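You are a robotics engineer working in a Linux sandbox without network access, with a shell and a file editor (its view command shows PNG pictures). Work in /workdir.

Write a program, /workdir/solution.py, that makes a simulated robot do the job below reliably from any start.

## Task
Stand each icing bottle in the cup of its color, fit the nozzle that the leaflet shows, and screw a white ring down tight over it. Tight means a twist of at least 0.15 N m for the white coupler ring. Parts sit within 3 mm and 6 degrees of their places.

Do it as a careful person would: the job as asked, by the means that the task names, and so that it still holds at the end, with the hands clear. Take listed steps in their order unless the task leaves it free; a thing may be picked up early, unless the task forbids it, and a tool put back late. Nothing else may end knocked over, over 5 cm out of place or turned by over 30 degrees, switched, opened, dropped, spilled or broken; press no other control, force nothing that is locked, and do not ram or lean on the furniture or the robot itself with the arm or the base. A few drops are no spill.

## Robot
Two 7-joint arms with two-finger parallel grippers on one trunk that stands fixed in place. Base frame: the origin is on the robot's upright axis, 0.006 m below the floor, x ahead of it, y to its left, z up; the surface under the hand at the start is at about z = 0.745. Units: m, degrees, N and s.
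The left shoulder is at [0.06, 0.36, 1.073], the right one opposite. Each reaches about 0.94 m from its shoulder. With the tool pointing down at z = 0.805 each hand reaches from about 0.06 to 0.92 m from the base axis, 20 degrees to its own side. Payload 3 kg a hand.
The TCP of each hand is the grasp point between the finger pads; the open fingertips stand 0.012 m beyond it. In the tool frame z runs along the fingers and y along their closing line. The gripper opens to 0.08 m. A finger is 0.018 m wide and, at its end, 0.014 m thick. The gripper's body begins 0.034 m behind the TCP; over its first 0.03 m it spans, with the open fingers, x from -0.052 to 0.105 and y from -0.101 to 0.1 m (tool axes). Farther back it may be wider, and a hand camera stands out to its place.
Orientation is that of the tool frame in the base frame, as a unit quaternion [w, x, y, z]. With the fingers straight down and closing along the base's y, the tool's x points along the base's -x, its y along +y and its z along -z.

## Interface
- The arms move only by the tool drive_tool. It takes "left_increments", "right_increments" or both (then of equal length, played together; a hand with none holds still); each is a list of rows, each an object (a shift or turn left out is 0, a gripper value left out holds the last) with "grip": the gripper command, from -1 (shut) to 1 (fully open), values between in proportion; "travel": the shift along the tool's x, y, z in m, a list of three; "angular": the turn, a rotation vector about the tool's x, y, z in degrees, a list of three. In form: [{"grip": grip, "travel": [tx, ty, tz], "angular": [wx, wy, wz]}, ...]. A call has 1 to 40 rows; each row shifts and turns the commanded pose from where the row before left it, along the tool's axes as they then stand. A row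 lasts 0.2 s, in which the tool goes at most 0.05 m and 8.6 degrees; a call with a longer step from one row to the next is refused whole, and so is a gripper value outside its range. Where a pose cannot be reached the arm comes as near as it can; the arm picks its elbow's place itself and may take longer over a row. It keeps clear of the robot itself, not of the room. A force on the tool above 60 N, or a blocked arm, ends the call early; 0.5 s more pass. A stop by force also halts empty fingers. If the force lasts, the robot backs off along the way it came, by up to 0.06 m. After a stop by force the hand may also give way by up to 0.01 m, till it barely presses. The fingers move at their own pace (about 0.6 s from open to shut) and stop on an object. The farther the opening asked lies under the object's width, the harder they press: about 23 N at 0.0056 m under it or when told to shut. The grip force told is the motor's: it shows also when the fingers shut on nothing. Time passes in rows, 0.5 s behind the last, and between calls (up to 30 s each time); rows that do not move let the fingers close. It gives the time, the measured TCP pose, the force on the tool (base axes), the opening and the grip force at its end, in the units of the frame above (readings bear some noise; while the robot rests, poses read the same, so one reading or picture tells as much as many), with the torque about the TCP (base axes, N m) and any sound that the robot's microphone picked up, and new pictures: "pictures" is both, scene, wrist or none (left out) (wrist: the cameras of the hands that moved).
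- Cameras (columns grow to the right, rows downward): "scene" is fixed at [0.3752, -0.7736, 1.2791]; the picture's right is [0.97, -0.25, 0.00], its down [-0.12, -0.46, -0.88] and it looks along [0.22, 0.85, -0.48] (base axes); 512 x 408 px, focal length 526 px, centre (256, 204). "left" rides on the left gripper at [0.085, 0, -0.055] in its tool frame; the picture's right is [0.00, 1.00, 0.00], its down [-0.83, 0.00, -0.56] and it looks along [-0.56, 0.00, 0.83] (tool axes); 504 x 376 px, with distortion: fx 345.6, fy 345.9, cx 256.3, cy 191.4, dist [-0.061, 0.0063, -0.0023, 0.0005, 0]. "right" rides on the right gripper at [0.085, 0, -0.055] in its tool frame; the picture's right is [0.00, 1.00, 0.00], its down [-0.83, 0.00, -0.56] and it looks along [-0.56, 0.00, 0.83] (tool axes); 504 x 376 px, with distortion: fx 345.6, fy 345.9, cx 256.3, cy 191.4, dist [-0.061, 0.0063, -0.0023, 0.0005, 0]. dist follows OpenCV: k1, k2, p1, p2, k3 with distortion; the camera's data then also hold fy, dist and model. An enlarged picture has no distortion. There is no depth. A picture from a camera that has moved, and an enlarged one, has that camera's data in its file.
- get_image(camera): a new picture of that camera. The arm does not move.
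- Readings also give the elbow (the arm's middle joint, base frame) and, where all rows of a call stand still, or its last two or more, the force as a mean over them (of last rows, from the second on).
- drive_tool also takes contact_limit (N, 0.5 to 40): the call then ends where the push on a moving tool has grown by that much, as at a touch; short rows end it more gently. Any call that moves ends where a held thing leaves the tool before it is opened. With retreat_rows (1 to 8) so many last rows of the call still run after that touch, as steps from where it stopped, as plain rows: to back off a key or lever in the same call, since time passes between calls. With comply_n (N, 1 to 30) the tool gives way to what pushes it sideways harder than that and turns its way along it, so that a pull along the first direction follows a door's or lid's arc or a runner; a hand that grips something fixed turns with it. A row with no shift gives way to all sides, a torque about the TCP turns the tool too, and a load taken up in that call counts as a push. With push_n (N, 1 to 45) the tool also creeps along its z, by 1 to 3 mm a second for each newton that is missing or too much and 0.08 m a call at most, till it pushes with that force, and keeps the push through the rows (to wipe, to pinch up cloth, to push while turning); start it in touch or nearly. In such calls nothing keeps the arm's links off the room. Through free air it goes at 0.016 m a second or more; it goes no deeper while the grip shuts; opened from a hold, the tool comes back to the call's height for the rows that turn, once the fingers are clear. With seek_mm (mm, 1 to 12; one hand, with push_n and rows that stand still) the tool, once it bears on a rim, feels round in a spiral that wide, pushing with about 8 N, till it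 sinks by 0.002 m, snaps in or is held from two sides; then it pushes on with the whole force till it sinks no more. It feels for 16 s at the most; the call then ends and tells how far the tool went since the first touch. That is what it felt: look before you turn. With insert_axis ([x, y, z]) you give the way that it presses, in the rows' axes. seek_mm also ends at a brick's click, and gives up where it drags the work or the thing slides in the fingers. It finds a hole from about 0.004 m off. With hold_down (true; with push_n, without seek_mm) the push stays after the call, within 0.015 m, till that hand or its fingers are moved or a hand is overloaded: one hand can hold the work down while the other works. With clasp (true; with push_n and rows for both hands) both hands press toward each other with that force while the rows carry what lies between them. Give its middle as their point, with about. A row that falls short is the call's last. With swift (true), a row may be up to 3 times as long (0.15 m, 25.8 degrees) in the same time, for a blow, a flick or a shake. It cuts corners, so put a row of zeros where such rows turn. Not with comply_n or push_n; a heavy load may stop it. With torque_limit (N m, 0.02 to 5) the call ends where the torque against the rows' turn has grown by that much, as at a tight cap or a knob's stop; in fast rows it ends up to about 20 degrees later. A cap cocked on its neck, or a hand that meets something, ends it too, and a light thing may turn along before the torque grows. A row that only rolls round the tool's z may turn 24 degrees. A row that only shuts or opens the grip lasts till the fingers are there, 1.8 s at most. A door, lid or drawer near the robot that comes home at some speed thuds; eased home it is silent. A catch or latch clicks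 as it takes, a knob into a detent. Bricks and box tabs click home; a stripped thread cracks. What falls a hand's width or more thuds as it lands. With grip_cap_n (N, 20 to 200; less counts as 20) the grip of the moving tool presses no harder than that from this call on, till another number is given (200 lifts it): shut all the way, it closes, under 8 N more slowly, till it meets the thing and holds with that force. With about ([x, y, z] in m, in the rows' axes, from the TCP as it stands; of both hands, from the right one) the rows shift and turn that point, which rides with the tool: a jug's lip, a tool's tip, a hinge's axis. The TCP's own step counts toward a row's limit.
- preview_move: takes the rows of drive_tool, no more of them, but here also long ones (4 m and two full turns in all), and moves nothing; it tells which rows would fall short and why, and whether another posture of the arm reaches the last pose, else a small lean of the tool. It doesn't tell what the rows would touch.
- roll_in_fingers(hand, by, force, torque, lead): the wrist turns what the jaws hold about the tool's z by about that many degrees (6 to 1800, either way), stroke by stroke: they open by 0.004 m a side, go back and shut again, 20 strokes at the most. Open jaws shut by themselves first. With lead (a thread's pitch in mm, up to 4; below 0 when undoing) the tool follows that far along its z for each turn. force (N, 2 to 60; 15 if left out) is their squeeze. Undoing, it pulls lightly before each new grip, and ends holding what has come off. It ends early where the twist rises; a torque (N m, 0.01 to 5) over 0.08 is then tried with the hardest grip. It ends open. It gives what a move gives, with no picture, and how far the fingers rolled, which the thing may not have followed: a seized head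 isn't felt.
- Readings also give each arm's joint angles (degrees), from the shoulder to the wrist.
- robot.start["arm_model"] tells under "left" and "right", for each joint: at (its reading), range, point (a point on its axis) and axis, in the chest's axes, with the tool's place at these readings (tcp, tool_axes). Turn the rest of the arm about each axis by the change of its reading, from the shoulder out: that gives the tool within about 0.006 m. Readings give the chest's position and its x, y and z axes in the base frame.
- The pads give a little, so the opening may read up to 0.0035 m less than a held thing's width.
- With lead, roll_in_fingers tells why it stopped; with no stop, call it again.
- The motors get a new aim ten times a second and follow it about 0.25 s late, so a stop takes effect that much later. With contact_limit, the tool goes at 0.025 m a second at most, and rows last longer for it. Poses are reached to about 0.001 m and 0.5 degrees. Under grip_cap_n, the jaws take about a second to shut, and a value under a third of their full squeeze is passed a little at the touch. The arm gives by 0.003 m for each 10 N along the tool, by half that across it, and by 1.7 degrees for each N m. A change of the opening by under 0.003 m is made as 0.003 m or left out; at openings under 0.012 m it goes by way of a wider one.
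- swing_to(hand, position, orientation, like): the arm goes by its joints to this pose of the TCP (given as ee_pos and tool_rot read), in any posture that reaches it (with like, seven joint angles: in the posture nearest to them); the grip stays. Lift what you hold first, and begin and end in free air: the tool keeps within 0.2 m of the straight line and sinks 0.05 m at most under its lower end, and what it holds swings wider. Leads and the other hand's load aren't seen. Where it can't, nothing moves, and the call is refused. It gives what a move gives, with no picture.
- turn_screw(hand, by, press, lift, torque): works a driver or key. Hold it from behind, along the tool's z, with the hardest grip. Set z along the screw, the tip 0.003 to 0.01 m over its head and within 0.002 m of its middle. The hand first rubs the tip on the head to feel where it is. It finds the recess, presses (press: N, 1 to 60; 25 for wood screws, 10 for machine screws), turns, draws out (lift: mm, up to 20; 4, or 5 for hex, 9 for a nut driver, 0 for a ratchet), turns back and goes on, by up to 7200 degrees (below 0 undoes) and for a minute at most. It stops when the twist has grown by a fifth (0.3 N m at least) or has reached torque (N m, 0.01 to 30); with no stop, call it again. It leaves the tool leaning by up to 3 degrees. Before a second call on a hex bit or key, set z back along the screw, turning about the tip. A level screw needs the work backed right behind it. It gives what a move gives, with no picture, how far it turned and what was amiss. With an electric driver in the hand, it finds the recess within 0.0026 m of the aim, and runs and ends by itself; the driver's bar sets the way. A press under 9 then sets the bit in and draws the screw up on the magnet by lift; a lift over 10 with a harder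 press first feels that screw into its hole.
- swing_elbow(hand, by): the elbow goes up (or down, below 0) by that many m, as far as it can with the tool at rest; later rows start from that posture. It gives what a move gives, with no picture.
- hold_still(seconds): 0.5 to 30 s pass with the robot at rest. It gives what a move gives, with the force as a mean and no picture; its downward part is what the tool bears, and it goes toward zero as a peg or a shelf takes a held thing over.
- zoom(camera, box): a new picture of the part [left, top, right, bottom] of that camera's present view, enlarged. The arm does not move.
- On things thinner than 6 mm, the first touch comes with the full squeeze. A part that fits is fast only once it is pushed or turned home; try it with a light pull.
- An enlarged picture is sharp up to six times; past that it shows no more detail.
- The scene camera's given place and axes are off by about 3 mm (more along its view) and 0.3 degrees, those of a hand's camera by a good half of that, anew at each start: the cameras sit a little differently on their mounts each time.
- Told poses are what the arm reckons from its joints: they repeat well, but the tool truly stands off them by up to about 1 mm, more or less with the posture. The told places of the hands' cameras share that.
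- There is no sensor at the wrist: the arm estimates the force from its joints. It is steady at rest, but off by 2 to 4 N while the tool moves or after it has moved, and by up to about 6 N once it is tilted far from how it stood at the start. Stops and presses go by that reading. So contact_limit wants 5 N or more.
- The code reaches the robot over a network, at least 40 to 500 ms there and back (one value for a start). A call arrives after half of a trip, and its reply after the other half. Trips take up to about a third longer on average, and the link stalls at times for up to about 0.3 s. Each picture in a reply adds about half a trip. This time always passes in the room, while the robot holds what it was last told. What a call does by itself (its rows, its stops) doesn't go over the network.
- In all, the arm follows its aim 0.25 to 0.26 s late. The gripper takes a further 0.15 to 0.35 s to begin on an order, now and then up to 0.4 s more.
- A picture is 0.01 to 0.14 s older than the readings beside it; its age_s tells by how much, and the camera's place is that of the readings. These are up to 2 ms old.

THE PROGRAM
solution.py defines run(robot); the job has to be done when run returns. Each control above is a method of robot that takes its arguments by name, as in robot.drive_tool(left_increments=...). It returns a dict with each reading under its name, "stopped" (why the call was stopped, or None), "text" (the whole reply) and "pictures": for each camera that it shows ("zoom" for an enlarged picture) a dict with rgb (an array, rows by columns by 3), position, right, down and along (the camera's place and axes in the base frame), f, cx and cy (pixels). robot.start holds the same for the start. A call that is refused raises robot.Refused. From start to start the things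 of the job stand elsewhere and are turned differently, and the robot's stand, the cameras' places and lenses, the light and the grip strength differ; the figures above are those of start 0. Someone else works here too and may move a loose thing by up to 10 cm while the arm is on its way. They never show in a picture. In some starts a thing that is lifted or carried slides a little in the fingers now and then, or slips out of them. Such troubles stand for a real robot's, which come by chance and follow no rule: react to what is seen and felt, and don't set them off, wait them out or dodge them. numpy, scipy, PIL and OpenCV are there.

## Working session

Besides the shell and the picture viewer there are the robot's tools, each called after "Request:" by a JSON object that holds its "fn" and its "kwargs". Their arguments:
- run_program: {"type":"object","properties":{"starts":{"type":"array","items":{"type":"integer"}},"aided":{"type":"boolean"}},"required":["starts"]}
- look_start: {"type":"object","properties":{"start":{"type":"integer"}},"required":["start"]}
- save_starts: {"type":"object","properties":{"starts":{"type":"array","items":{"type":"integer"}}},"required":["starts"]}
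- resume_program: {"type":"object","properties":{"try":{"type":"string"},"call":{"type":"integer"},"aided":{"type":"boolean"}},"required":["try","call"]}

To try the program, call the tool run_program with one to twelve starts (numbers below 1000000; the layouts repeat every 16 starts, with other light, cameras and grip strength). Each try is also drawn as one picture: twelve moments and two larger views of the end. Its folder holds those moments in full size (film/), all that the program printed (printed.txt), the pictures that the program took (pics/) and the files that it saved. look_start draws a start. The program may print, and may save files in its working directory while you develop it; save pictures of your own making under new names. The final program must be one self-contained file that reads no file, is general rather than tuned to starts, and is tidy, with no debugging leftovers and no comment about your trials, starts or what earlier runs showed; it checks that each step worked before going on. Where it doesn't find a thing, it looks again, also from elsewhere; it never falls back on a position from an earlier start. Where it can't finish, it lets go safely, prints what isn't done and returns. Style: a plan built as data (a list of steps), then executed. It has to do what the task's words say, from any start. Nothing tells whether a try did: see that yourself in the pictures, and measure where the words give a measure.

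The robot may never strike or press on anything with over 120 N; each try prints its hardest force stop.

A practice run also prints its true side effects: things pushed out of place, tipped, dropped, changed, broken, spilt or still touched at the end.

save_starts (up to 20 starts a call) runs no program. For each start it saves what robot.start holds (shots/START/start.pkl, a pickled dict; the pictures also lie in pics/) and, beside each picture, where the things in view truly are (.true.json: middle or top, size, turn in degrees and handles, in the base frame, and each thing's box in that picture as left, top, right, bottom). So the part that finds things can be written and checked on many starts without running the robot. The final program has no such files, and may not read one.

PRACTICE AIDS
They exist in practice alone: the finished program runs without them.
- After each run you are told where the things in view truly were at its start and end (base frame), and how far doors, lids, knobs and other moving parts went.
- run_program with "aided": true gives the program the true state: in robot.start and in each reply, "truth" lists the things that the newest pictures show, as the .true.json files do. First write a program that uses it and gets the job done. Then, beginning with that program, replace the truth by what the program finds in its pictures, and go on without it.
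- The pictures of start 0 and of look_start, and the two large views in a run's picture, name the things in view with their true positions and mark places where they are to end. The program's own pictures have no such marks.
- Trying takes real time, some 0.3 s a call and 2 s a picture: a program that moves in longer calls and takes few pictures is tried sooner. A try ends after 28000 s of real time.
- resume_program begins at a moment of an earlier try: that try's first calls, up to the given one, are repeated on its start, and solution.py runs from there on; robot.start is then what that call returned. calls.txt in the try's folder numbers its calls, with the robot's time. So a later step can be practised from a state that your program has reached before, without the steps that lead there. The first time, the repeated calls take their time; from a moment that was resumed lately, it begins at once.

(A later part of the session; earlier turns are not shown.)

View /workdir/dev/v.png

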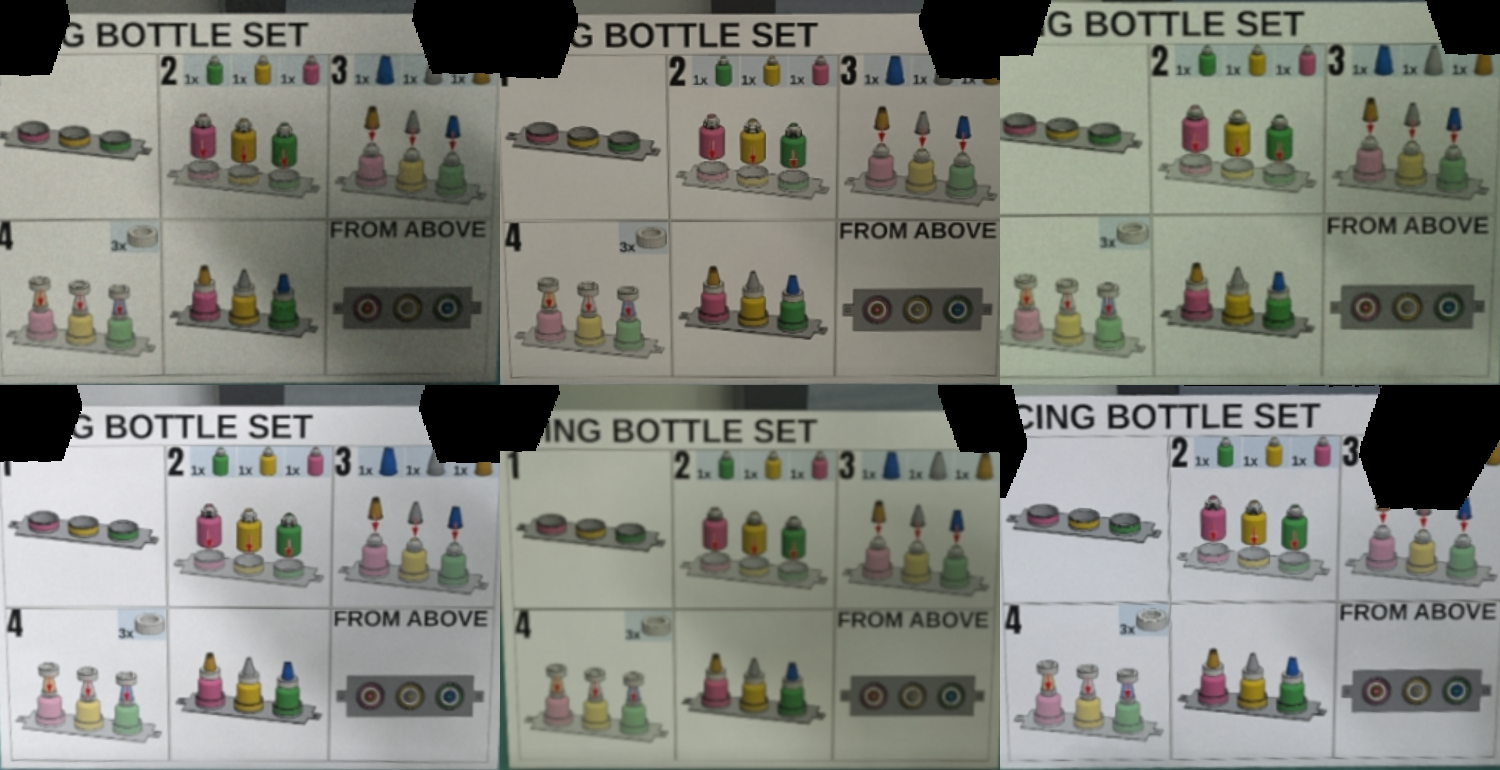

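```bash
cd /workdir && ls -la src dev data | head -100 && wc -l src/*.py && cat src/00_head.py src/10_shapes.py src/15_gripper.py
```

```text
data:
total 107484
drwxr-xr-x 3 agent agent    4096 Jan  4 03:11 .
drwxr-xr-x 9 agent agent    4096 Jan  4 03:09 ..
drwxr-xr-x 2 agent agent    4096 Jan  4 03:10 old
-rw-r--r-- 1 agent agent 9168863 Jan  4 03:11 s101.pkl
-rw-r--r-- 1 agent agent 9168726 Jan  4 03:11 s102.pkl
-rw-r--r-- 1 agent agent 9168733 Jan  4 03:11 s103.pkl
-rw-r--r-- 1 agent agent 9168860 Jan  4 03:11 s104.pkl
-rw-r--r-- 1 agent agent 9168701 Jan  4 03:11 s106.pkl
-rw-r--r-- 1 agent agent 9168838 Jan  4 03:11 s107.pkl
-rw-r--r-- 1 agent agent 9168732 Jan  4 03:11 s109.pkl
-rw-r--r-- 1 agent agent 9168850 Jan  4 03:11 s110.pkl
-rw-r--r-- 1 agent agent 9168749 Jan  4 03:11 s111.pkl
-rw-r--r-- 1 agent agent 9168849 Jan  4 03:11 s113.pkl
-rw-r--r-- 1 agent agent 9168701 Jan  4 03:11 s124.pkl
-rw-r--r-- 1 agent agent 9168861 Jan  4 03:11 s98.pkl

dev:
total 6228
drwxr-xr-x 2 agent agent    4096 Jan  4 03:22 .
drwxr-xr-x 9 agent agent    4096 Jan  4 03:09 ..
-rw-r--r-- 1 agent agent     994 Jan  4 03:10 c1.py
-rw-r--r-- 1 agent agent    1267 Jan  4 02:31 e1.py
-rw-r--r-- 1 agent agent    1990 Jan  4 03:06 e10.py
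-rw-r--r-- 1 agent agent     558 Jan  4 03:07 e11.py
-rw-r--r-- 1 agent agent    1049 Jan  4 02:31 e2.py
-rw-r--r-- 1 agent agent    1775 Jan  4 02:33 e3.py
-rw-r--r-- 1 agent agent    1821 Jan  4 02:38 e3b.py
-rw-r--r-- 1 agent agent     529 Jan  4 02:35 e4.py
-rw-r--r-- 1 agent agent     632 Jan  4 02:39 e5.py
-rw-r--r-- 1 agent agent     968 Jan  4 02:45 e6.py
-rw-r--r-- 1 agent agent    1406 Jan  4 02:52 e7.py
-rw-r--r-- 1 agent agent     885 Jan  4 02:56 e8.py
-rw-r--r-- 1 agent agent    1189 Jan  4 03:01 e9.py
-rw-r--r-- 1 agent agent     811 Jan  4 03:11 f1.py
-rw-r--r-- 1 agent agent     993 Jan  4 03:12 f2.py
-rw-r--r-- 1 agent agent    1300 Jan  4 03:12 f3.py
-rw-r--r-- 1 agent agent     743 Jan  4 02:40 g.py
-rw-r--r-- 1 agent agent 2403328 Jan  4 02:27 m_scene0.png
-rw-r--r-- 1 agent agent 2451918 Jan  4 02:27 m_scene1.png
-rw-r--r-- 1 agent agent    2783 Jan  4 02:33 meas.py
-rw-r--r-- 1 agent agent     629 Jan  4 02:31 mont.py
-rw-r--r-- 1 agent agent     452 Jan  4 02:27 montage.py
-rw-r--r-- 1 agent agent    1400 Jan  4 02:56 scr.py
-rw-r--r-- 1 agent agent     701 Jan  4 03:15 truths.py
-rw-r--r-- 1 agent agent 1370561 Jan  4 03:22 v.png
-rw-r--r-- 1 agent agent     687 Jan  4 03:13 v1.py
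-rw-r--r-- 1 agent agent     337 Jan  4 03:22 v10.py
-rw-r--r-- 1 agent agent     682 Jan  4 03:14 v2.py
-rw-r--r-- 1 agent agent     529 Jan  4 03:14 v3.py
-rw-r--r-- 1 agent agent     811 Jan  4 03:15 v4.py
-rw-r--r-- 1 agent agent    1787 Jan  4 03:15 v5.py
-rw-r--r-- 1 agent agent    1089 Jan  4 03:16 v6.py
-rw-r--r-- 1 agent agent    1679 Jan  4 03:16 v7.py
-rw-r--r-- 1 agent agent    1051 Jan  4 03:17 v8.py
-rw-r--r-- 1 agent agent    1047 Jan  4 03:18 v9.py
-rw-r--r-- 1 agent agent    2335 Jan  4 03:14 vlib.py
-rw-r--r-- 1 agent agent    3033 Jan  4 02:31 xlib.py

src:
total 52
drwxr-xr-x 2 agent agent  4096 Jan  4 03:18 .
drwxr-xr-x 9 agent agent  4096 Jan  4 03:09 ..
-rw-r--r-- 1 agent agent  2436 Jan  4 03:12 00_head.py
-rw-r--r-- 1 agent agent  7386 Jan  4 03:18 10_shapes.py
-rw-r--r-- 1 agent agent  2431 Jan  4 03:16 15_gripper.py
-rw-r--r-- 1 agent agent 14153 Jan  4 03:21 20_vision.py
-rw-r--r-- 1 agent agent 11879 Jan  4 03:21 30_scene.py
   87 src/00_head.py
  165 src/10_shapes.py
   50 src/15_gripper.py
  282 src/20_vision.py
  213 src/30_scene.py
  797 total
"""Icing set: stand each bottle in its cup, fit its nozzle, screw a ring down tight.

All parts are solids of revolution.  They are found, in any pose, by matching their
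outlines to the edges in several pictures of the hand cameras.  The job is a list of
steps (see make_plan); each step looks before it acts, checks what came of it, and is
taken up again if a part was moved, slid in the fingers or fell.

Lengths are in metres and angles in degrees, unless a table of sizes says millimetres.
"""
import itertools
from collections import namedtuple
from dataclasses import dataclass, replace

import cv2
import numpy as np
from scipy import ndimage
from scipy.spatial import cKDTree
from scipy.spatial.transform import Rotation

MM = 0.001
X, Y, Z = np.eye(3)
DOWN = np.diag([-1.0, 1.0, -1.0])  # tool axes with the fingers straight down


# ------------------------------------------------------------------------ geometry

def norm(v):
    return np.linalg.norm(v, axis=-1)


def unit(v):
    return v / np.maximum(norm(v), 1e-12)[..., None]


def turn(axis, degrees):
    return Rotation.from_rotvec(np.radians(degrees) * np.asarray(axis)).as_matrix()


def angle(a, b):
    return np.degrees(np.arctan2(norm(np.cross(a, b)), np.sum(a * b, axis=-1)))


def angle_about(a, b, axis):
    return np.degrees(np.arctan2(np.cross(a, b) @ axis, a @ b))


def swing(a, b):
    """The smallest rotation that takes direction a to direction b."""
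    return turn(unit(np.cross(a, b + [1e-9, 2e-9, 0])), angle(a, b))


def wrap(degrees):
    return (degrees + 180) % 360 - 180


def lattice(*ranges):
    """All points whose coordinates come from the given ranges."""
    return np.stack(np.meshgrid(*ranges, indexing='ij'), -1).reshape(-1, len(ranges))


def spaced(low, high, step):
    return np.linspace(low, high, int(np.ceil((high - low) / step)) + 1)


class Pose(namedtuple('Pose', 'pos rot')):
    """A frame: its origin, and its axes as the columns of a matrix."""

    @property
    def axis(self):
        return self.rot[:, 2]

    def world(self, points):
        return points @ self.rot.T + self.pos

    def local(self, points):
        return (points - self.pos) @ self.rot

    def inverse(self):
        return Pose(-self.pos @ self.rot, self.rot.T)

    def shifted(self, by):
        return Pose(self.pos + by, self.rot)

    def __matmul__(self, other):
        return Pose(self.world(other.pos), self.rot @ other.rot)


# -------------------------------------------------------------------------- shapes

class Solid:
    """A solid of revolution about z, at its nominal size.

    outer and inner list (radius, height) in mm from the base up; a third entry marks a
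    circle that shows as an edge even where it is no part of the silhouette.  coat gives
    the heights between which the outside has the colour that the thing is named for.
    """

    def __init__(self, name, coat, outer, inner=()):
        self.name = name
        corners = list(outer) + list(inner[::-1] or [(0, outer[-1][1]), (0, 0)])
        self.corners = np.array([c[:2] for c in corners]) * MM
        self.marked = np.array([len(c) > 2 for c in corners])
        self.outer = self.corners[:len(outer)]
        self.inner = self.corners[len(outer):][::-1]
        self.radius, self.height = self.corners.max(0)
        self.reach = np.hypot(self.radius, self.height / 2)
        self.sides = np.roll(self.corners, -1, 0) - self.corners
        self.normals = unit(self.sides[:, ::-1] * [1, -1])
        self.skin = np.concatenate([
            self.circle(*(corner + share * side), 2.5 * MM)[0]
            for corner, side in zip(self.corners, self.sides)
            for share in spaced(0, 1, 2.5 * MM / norm(side))[:-1]])
        self.coat = np.concatenate([self.circle(self.radius_at(z), z, 2.5 * MM)[0]
                                    for z in spaced(*coat, 2.5) * MM])

    @staticmethod
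    def circle(radius, height, step):
        """Points of a circle about z, and their outward directions."""
        a = np.linspace(0, 2 * np.pi, int(2 * np.pi * radius / step) + 1, endpoint=False)
        out = np.stack([np.cos(a), np.sin(a), 0 * a], -1)
        return radius * out + height * Z, out

    def radius_at(self, height):
        return np.interp(height, self.outer[:, 1], self.outer[:, 0])

    def droop(self, axes):
        """How far the lowest point lies below the middle, for each direction of the axis."""
        r, z = self.corners.T
        return (norm(axes[..., :2])[..., None] * r - axes[..., 2:] * (z - self.height / 2)).max(-1)

    def contains(self, points, slack=0.25 * MM):
        r, z = np.hypot(points[..., 0], points[..., 1]), points[..., 2]
        return ((z > slack) & (z < self.height - slack)
                & (r < self.radius_at(z) - slack)
                & (r > np.interp(z, self.inner[:, 1], self.inner[:, 0]) + slack))

    def hides(self, points, eye):
        """Which of the points the solid screens from the eye."""
        rays = unit(eye - points)
        gap = self.height / 2 * Z - points
        nearest = np.sum(gap * rays, -1)
        close = norm(gap - nearest[:, None] * rays) < self.reach
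        along = nearest[close, None] + np.linspace(-self.reach, self.reach, 40)
        probes = points[close, None] + along[..., None] * rays[close, None]
        close[close] = (self.contains(probes) & (along > 0)).any(1)
        return close

    def outline(self, eye, step):
        """Points and tangents of the edges that an eye at this place sees."""
        points, tangents = [], []
        bearing, off_axis = np.arctan2(eye[1], eye[0]), np.hypot(eye[0], eye[1])
        for i, ((r, z), (nr, nz), side) in enumerate(zip(self.corners, self.normals, self.sides)):
            rim, out = self.circle(r, z, step)
            sight = np.stack([np.sum((eye - rim) * out, -1), eye[2] - rim[:, 2]], -1)
            before, after = sight @ self.normals[i - 1] > 0, sight @ self.normals[i] > 0
            convex = self.normals[i - 1] @ side < 0
            shown = (before | after if convex else before & after) if self.marked[i] \
                else (before != after) & convex
            shown &= r > 0
            points.append(rim[shown])
            tangents.append(out[shown][:, [1, 0, 2]] * [-1, 1, 0])
            graze = nr * r + nz * (z - eye[2])
            if nr > 0 and abs(graze) < nr * off_axis:
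                stations = (r, z) + np.arange(step / 2, norm(side), step)[:, None] * unit(side)
                for a in bearing + np.arccos(graze / (nr * off_axis)) * np.array([-1, 1]):
                    plane = np.array([[np.cos(a), np.sin(a), 0], Z])
                    points.append(stations @ plane)
                    tangents.append(np.tile(unit(side) @ plane, (len(stations), 1)))
        points, tangents = np.concatenate(points), np.concatenate(tangents)
        seen = ~self.hides(points, eye)
        return points[seen], tangents[seen]


class Wire:
    """Straight edges, given by their ends in mm, that are always in sight."""
    height = 0.0

    def __init__(self, segments):
        self.segments = np.array(segments) * MM
        self.reach = norm(self.segments).max()

    def outline(self, eye, step):
        runs = [(a + np.arange(step / 2, norm(b - a), step)[:, None] * unit(b - a), unit(b - a))
                for a, b in self.segments]
        return (np.concatenate([points for points, _ in runs]),
                np.concatenate([np.tile(way, (len(points), 1)) for points, way in runs]))


def nozzle_solid(tip, *mouth):
    return Solid('nozzle', (5, 32), [(12, 0, 'edge'), (15.1, 0.01), (15.1, 1.2), (12.9, 1.21),
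                                     (12.9, 12), (tip, 41.99), *mouth])


BOTTLE = Solid('bottle', (20, 59), [(23.5, 0), (25, 2), (25, 55.5), (14.9, 63.3, 'edge'), (15.6, 66),
                                    (15.7, 76.3), (9.55, 76.31), (9.55, 82.5), (8, 86.2), (6.8, 86.3, 'edge')])
RING = Solid('ring', (2, 15), [(20.85, 0), (20.85, 16, 'edge')],
             [(16.4, 0, 'edge'), (16.4, 13), (13.4, 13.01, 'edge'), (13.4, 16, 'edge')])
CUP = Solid('cup', (8, 15), [(26.3, 0), (26.31, 5.99), (31, 6, 'edge'), (31, 17, 'edge'), (30.6, 19.5)],
            [(26.2, 0, 'edge'), (26.2, 17, 'edge'), (28.4, 19.5)])
NOZZLES = {'blue': nozzle_solid(5.8),
           'gold': nozzle_solid(6.8, (5.5, 42, 'edge')),
           'silver': nozzle_solid(4.4, (3.6, 42, 'edge'))}
ICINGS = ('pink', 'yellow', 'green')
SHAPES = {'bottle': dict.fromkeys(ICINGS, BOTTLE), 'ring': {'white': RING}, 'nozzle': NOZZLES}


@dataclass(eq=False)
class Thing:
    """A shape at a size and a place; match tells how well the pictures bore that out."""
    shape: object
    scale: float
    pose: Pose
    colour: str = ''
    match: float = 0.0

    def __str__(self):
        return f'{self.colour} {self.shape.name}'

    @property
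    def middle(self):
        return self.station(self.shape.height / 2)

    @property
    def tilt(self):
        return angle(self.pose.axis, Z)

    @property
    def bottom(self):
        return self.middle[2] - self.shape.droop(self.pose.axis) * self.scale

    @property
    def skin(self):
        return self.pose.world(self.shape.skin * self.scale)

    def station(self, height):
        """The point of the axis at this nominal height."""
        return self.pose.pos + self.pose.axis * height * self.scale

    def nominal(self, points):
        return self.pose.local(points) / self.scale

    def contains(self, points, slack):
        return self.shape.contains(self.nominal(points), slack)

    def hides(self, points, eye):
        return self.shape.hides(self.nominal(points), self.nominal(eye))

    def outline(self, eye, step):
        points, tangents = self.shape.outline(self.nominal(eye), step)
        return self.pose.world(points * self.scale), tangents @ self.pose.rot.T


# ------------------------------------------------------------------------- gripper

FINGERTIP = 12 * MM  # how far the fingertips stand beyond the tool's centre point
PALM = 34 * MM       # and how far behind it the gripper's body begins

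# Rounded boxes in the tool frame, in mm: low corner, high corner, rounding.
# A finger's y counts from the face of its pad.
FINGER = np.array([(-9, 0, -8, 9, 14.5, 12, 0), (-10, 4, -15, 10, 20, -8, 0),
                   (-10.5, 4, -34, 10.5, 26.5, -15, 0)])
BODY = np.array([(-22, -102, -60, 22, 102, -34, 0), (-32, -102, -105, 32, 102, -60, 0),
                 (-52, -35, -83, -28, 35, -45, 0), (94, -4, -67, 94, 4, -67, 19),
                 (30, -8, -100, 90, 8, -70, 0), (0, 0, -170, 0, 0, -135, 52),
                 (0, 0, -250, 0, 0, -200, 65)])
FINGER_EDGES = np.array([((8.0, 13.0, 10.2), (8.0, 0.5, 10.1)), ((8.5, 9.25, 8.2), (8.5, 9.2, -5.05)),
                         ((8.5, 14.15, 7.9), (8.5, 14.25, -5.05)), ((8.5, 7.7, -5.75), (-8.3, 8.25, -5.25)),
                         ((8.9, 15.55, -6.0), (9.5, 18.1, -10.85))])


class Gripper:
    """The room that a gripper takes up at some opening."""

    def __init__(self, opening):
        self.opening = opening
        boxes = np.concatenate([FINGER, FINGER, BODY]) * MM
        self.centres = (boxes[:, :3] + boxes[:, 3:6]) / 2
        self.halves = (boxes[:, 3:6] - boxes[:, :3]) / 2
        self.rounding = boxes[:, 6]
        self.is_finger = np.arange(len(boxes)) < 2 * len(FINGER)
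        self.centres[self.is_finger, 1] += opening / 2
        self.centres[:len(FINGER), 1] *= -1

    def gaps(self, tool, points):
        """Distance from each box to the nearest of the points."""
        beyond = abs(np.float32(tool.local(points))[:, None] - self.centres) - self.halves
        beyond = np.maximum(beyond, 0)
        return np.sqrt(np.einsum('pbi,pbi->pb', beyond, beyond).min(0, initial=1)) - self.rounding

    def lows(self, tool):
        """Height of the lowest point of each box."""
        return tool.world(self.centres)[:, 2] - self.halves @ abs(tool.rot[2]) - self.rounding

    def finger_corners(self, tool):
        corners = self.centres[:, None] + self.halves[:, None] * lattice(*[(-1, 1)] * 3)
        return tool.world(corners[self.is_finger])

    def finger_edges(self):
        edges = FINGER_EDGES + self.opening / 2 / MM * Y
        return Wire(np.concatenate([edges, edges * [1, -1, 1]]))
```

```bash
cd /workdir && cat src/20_vision.py
```

```text
# -------------------------------------------------------------------------- vision

def sample(image, pixels):
    """Interpolated values of an image at pixels given as column + 1j * row."""
    flat = np.reshape(pixels, (len(pixels), -1))
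    values = cv2.remap(image, np.float32(flat.real), np.float32(flat.imag), cv2.INTER_LINEAR)
    return values.reshape(np.shape(pixels) + image.shape[2:])


def as_complex(pairs):
    return pairs[..., 0] + 1j * pairs[..., 1]


def as_pairs(numbers):
    return np.float32(np.stack([numbers.real, numbers.imag], -1))


class View:
    """A picture, redrawn stereographically so that small shapes are nowhere skewed.

    Pixels are complex numbers.  An edge's direction is kept squared, which makes the two
    ways of crossing it the same.
    """

    def __init__(self, picture, shift=0.0, screens=()):
        self.eye = np.array(picture['position']) + shift
        self.axes = np.array([picture[key] for key in ('right', 'down', 'along')]).T
        rows, columns = picture['rgb'].shape[:2]
        lens = np.array([[picture['f'], 0, picture['cx'] - 0.5],
                         [0, picture.get('fy', picture['f']), picture['cy'] - 0.5],
                         [0, 0, 1]])
        k1, k2, p1, p2, k3 = distortion = np.array(picture.get('dist', np.zeros(5)), float)
        spots = lattice(np.linspace(0, columns - 1, 9), np.linspace(0, rows - 1, 9))
        flat = as_complex(cv2.undistortPoints(spots[:, None], lens, distortion))
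        extent = as_pairs(2 * flat.ravel() / (1 + np.sqrt(1 + abs(flat.ravel()) ** 2)))
        self.focal = columns / np.ptp(extent[:, 0])
        self.centre = -self.focal * complex(*extent.min(0))
        row, column = np.mgrid[:int(self.focal * np.ptp(extent[:, 1])), :columns]
        bent = (column + 1j * row - self.centre) / self.focal
        flat = bent / (1 - abs(bent) ** 2 / 4)
        r2 = abs(flat) ** 2
        flat = (flat * (1 + r2 * (k1 + r2 * (k2 + r2 * k3)))
                + complex(p2, p1) * 2 * r2 + complex(p2, -p1) * flat ** 2)
        u, v = flat.real * lens[0, 0] + lens[0, 2], flat.imag * lens[1, 1] + lens[1, 2]
        self.rgb = sample(np.float32(picture['rgb']), u + 1j * v)
        valid = np.uint8((u > 0) & (u < columns - 1) & (v > 0) & (v < rows - 1))
        for corners in screens:
            cv2.fillConvexPoly(valid, cv2.convexHull(np.int32(as_pairs(self.project(corners)))), 0)
        self.valid = cv2.erode(valid, np.ones((7, 7)), borderValue=0)
        self.leaflet = None  # once known, it screens what lies behind it
        self.find_edges()

    def find_edges(self):
        level = cv2.GaussianBlur(self.rgb, (0, 0), 0.7)
        slope = (cv2.Scharr(level, -1, 1, 0) + 1j * cv2.Scharr(level, -1, 0, 1)) / 32
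        slope /= cv2.GaussianBlur(level, (0, 0), 6) + 25
        shade = slope.mean(-1, keepdims=True)
        squared = (shade ** 2 + 2 * (slope - shade) ** 2).mean(-1) * self.valid
        size = np.float32(np.sqrt(abs(squared)))
        self.faint = max(0.012, 3 * np.percentile(size[self.valid > 0], 40))
        self.gradient = as_pairs(squared)
        way = squared / (size ** 2 + 1e-12)
        row, column = np.indices(size.shape)
        here, across = column + 1j * row, np.sqrt(way)
        crest = (size >= sample(size, here + across)) & (size > sample(size, here - across))
        self.edges = as_pairs(way * crest * self.sureness(size))

    def sureness(self, contrast):
        return np.clip(contrast / self.faint - 0.6, 0, 1)

    def project(self, points):
        seen = (points - self.eye) @ self.axes
        return self.centre + 2 * self.focal * as_complex(seen) / (norm(seen) + seen[..., 2])

    def index(self, pixels):
        rows, columns = self.valid.shape
        return (np.int32(np.clip(pixels.imag + 0.5, 0, rows - 1)) * columns
                + np.int32(np.clip(pixels.real + 0.5, 0, columns - 1)))

    def sees(self, points):
        seen = self.valid.take(self.index(self.project(points))) > 0
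        return seen & ~self.leaflet.hides(points, self.eye) if self.leaflet else seen

    def grain(self, points):
        """Metres per pixel at these points."""
        seen = points - self.eye
        return (norm(seen) + seen @ self.axes[:, 2]) / (2 * self.focal)

    def cover(self, things):
        """Mask of the pixels that the things fill."""
        mask = np.zeros_like(self.valid)
        for thing in things:
            dots = np.zeros_like(mask)
            dots.put(self.index(self.project(thing.skin)), 1)
            size = 2 * int(1.5 * MM / self.grain(thing.middle) + 1) + 1
            mask |= cv2.dilate(dots, np.ones((size, size)))
        return mask

    def nearest_edges(self, pixels, normals, span):
        """For each pixel, the offset along its normal to a like edge, and that edge's merit."""
        offsets = np.arange(-np.ceil(2 * span) - 1, np.ceil(2 * span) + 1.1, 0.5)
        squared = as_complex(sample(self.gradient, pixels[:, None] + normals[:, None] * offsets))
        along = np.maximum((squared * np.conj(normals[:, None] ** 2)).real, 0)
        contrast = np.sqrt(along)
        low, mid, high = contrast[:, :-4], contrast[:, 2:-2], contrast[:, 4:]
        peak = (mid >= contrast[:, 1:-3]) & (mid > contrast[:, 3:-1])
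        place = offsets[2:-2] + np.clip((high - low) / (4 * mid - 2 * low - 2 * high + 1e-9), -0.5, 0.5)
        merit = peak * self.sureness(mid) * (along / (abs(squared) + 1e-12))[:, 2:-2] ** 2
        merit *= np.exp(-0.5 * (place / span) ** 2)
        best = np.arange(len(pixels)), (merit * mid ** 0.3).argmax(1)
        return place[best], merit[best]


def visible_outline(thing, view, others):
    step = max(2.5 * view.grain(thing.middle), 1.2 * MM)
    points, tangents = thing.outline(view.eye, step)
    seen = view.sees(points)
    for other in others:
        seen[seen] = ~other.hides(points[seen], view.eye)
    return points[seen], tangents[seen]


# Colours, as log(red / green) + 1j * log(blue / green).
PALETTE = {'pink': 0.48 + 0.2j, 'yellow': 0.08 - 1.0j, 'green': -0.62 - 0.52j, 'white': -0.05 - 0.07j,
           'gold': -0.12 - 0.72j, 'silver': -0.25 - 0.05j, 'blue': -0.68 + 0.45j}


def chroma(rgb):
    red, green, blue = np.moveaxis(np.log(rgb + 10), -1, 0)
    return red - green + 1j * (blue - green)


def nearest_colour(tint, names):
    return min(names, key=lambda name: abs(PALETTE[name] - tint))


def tint_of(thing, views, others=()):
    """The chroma of a thing's coat."""
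    coat, colours = thing.pose.world(thing.shape.coat * thing.scale), [np.zeros((1, 3))]
    for view in views:
        seen = view.sees(coat)
        for screen in [thing, *others]:
            seen[seen] = ~screen.hides(coat[seen], view.eye)
        colours.append(view.rgb.reshape(-1, 3)[np.unique(view.index(view.project(coat[seen])))])
    return chroma(np.median(np.concatenate(colours), 0))


# How far a fit may go: shifts (mm), turns (degrees) and size (percent).
ANY_POSE = (20, 20, 20, 30, 30, 30, 0)
UPRIGHT = (20, 20, 20, 0, 0, 0, 0)
LEVEL = (20, 20, 0, 0, 0, 0, 0)
ANY_SIZE = (20, 20, 20, 0, 0, 0, 5)


def refine(thing, views, freedom=ANY_POSE, others=(), spans=(2.5, 1.6, 1.0, 0.7), axes=np.eye(3)):
    """Pull a thing's outline onto the edges of the views, seeking them spans mm away."""
    thing = replace(thing, match=0.0)
    allowed = np.array(freedom) * np.repeat([MM, np.radians(1), 0.01], [3, 3, 1])
    others = [o for o in others if norm(o.middle - thing.middle) < 0.15]
    moved = np.zeros(7)
    for span in spans:
        outlines = [(view, *visible_outline(thing, view, others)) for view in views]
        outlines = [(view, thing.nominal(points), tangents @ thing.pose.rot)
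                    for view, points, tangents in outlines if len(points) > 8]
        if not outlines:
            return replace(thing, match=0.0)
        for _ in range(2):
            rows, offsets, merits = [], [], []
            for view, points, tangents in outlines:
                points, tiny = thing.pose.world(points * thing.scale), 1e-5
                pixels = view.project(points)
                normals = 1j * (view.project(points + tiny * tangents @ thing.pose.rot.T) - pixels)
                normals /= abs(normals) + 1e-12
                rates = view.project(points[:, None] + tiny * np.eye(3)) - pixels[:, None]
                rates = (rates * np.conj(normals[:, None])).real / tiny
                lever = points - thing.middle
                rows.append(np.c_[rates @ axes, np.cross(lever, rates) @ axes, np.sum(lever * rates, 1)])
                offset, merit = view.nearest_edges(
                    pixels, normals, max(span * MM / view.grain(thing.middle), 0.8))
                offsets.append(offset)
                merits.append(merit)
            rows, offsets, merits = map(np.concatenate, (rows, offsets, merits))
            rows = rows * allowed
            weighted = rows.T * merits * 0.2
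            step = np.linalg.solve(weighted @ rows + np.eye(7), weighted @ offsets - moved)
            moved += step
            step *= allowed
            middle = thing.middle + axes @ step[:3]
            rot = Rotation.from_rotvec(axes @ step[3:6]).as_matrix() @ thing.pose.rot
            thing.scale *= 1 + step[6]
            thing.pose = Pose(middle - rot[:, 2] * thing.scale * thing.shape.height / 2, rot)
            thing.match = merits.sum() / (len(merits) + 8)
    return thing


class Search:
    """Scores many poses of a shape at once against the edges that known things leave over."""
    POINTS = 48
    templates = {}

    def __init__(self, views, known, near):
        self.views, self.fields, self.free = views, [], []
        for view in views:
            blur = max(1.5 * MM / view.grain(near), 1.3)
            free = view.valid & ~view.cover(known)
            field = cv2.GaussianBlur(view.edges * free[..., None], (0, 0), blur)
            field = as_complex(field) * blur * np.sqrt(2 * np.pi)
            self.fields.append(np.complex64(field / np.maximum(abs(field), 1)))
            self.free.append(free)

    @classmethod
    def template(cls, shape):
        """Flat outlines of a shape (points, squared normals), seen 0 to 180 degrees off its axis."""
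        if shape not in cls.templates:
            outlines = []
            for off_axis in np.arange(2.5, 180, 5):
                frame = Pose(shape.height / 2 * Z, turn(Y, off_axis))
                points, tangents = shape.outline(frame.world(0.3 * Z), 0.7 * MM)
                ends = frame.local(np.stack([points, points + 1e-4 * tangents]))
                flat, ahead = as_complex(ends) * 0.3 / (0.3 - ends[..., 2])
                length = np.cumsum(abs(ahead - flat))
                picks = np.searchsorted(length, (np.arange(cls.POINTS) + 0.5) / cls.POINTS * length[-1])
                way = (ahead - flat)[picks]
                outlines.append((flat[picks], -(way / abs(way)) ** 2))
            cls.templates[shape] = np.complex64(outlines)
        return cls.templates[shape]

    def busy(self, middles, reach):
        """Which places have edges around them in most views that show them."""
        votes = np.zeros(len(middles))
        for view, field, free in zip(self.views, self.fields, self.free):
            at = view.index(view.project(middles))
            size = int(2 * reach / np.median(view.grain(middles))) | 1
            amount = cv2.blur(abs(field), (size, size)).take(at)
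            votes += view.sees(middles) * free.take(at) * np.where(amount > 0.07, 1, -2)
        return votes > 0

    def scores(self, shape, scale, middles, axes):
        total, counted = np.zeros(len(middles)), np.zeros(len(middles))
        for view, field, free in zip(self.views, self.fields, self.free):
            seen = view.sees(middles)
            sight, pixels = unit(view.eye - middles[seen]), view.project(middles[seen])
            facing = np.sum(sight * axes[seen], -1)
            across = unit(facing[:, None] * sight - axes[seen] + 1e-9)
            zoom = (view.project(middles[seen] + MM * across) - pixels) / MM
            outline = self.template(shape)[np.int32(np.degrees(np.arccos(0.9999 * facing)) / 5)]
            at = view.index(np.complex64(pixels)[:, None] + np.complex64(zoom * scale)[:, None] * outline[:, 0])
            agreement = (field.take(at) * np.conj(outline[:, 1])).mean(1)
            total[seen] += (agreement * np.conj(zoom / (abs(zoom) + 1e-9)) ** 2).real
            counted[seen] += free.take(at).mean(1)
        return total / (counted + 0.5)

    def best(self, shape, scale, spots, levels, axes, count):
        """The best distinct poses with the middle over one of the spots, the lowest point
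        on one of the levels and one of the axes."""
        rise = np.mean(levels) + shape.droop(axes).mean()
        spots = spots[self.busy(np.c_[spots, np.full(len(spots), rise)], shape.reach)]
        spot, level, way = lattice(*(range(len(a)) for a in (spots, levels, axes))).T
        middles = np.c_[spots[spot], np.array(levels)[level] + scale * shape.droop(axes)[way]]
        axes = axes[way]
        scores = np.concatenate([[]] + [self.scores(shape, scale, middles[i:i + 5000], axes[i:i + 5000])
                                        for i in range(0, len(middles), 5000)])
        found, left = [], np.argsort(-scores)[:30000]
        while len(left) and len(found) < count and scores[left[0]] > 0.12:
            middle, axis = middles[left[0]], axes[left[0]]
            pose = Pose(middle - axis * scale * shape.height / 2, swing(Z, axis))
            found.append(Thing(shape, scale, pose, match=scores[left[0]]))
            left = left[(norm(middles[left] - middle) > 0.5 * shape.reach) | (axes[left] @ axis < 0.8)]
        return found


def directions(*tilts):
    """Directions at these angles from straight up, some 15 degrees apart all round."""
    return np.concatenate([Solid.circle(np.sin(tilt), np.cos(tilt), np.radians(15))[0]
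                           for tilt in np.radians(tilts)])


STANDING = directions(0)
RESTING = {'bottle': directions(0, 90), 'nozzle': directions(0, 15, 102), 'ring': directions(0, 15, 90, 180)}
ANY_AXIS = directions(*range(0, 181, 15))
```

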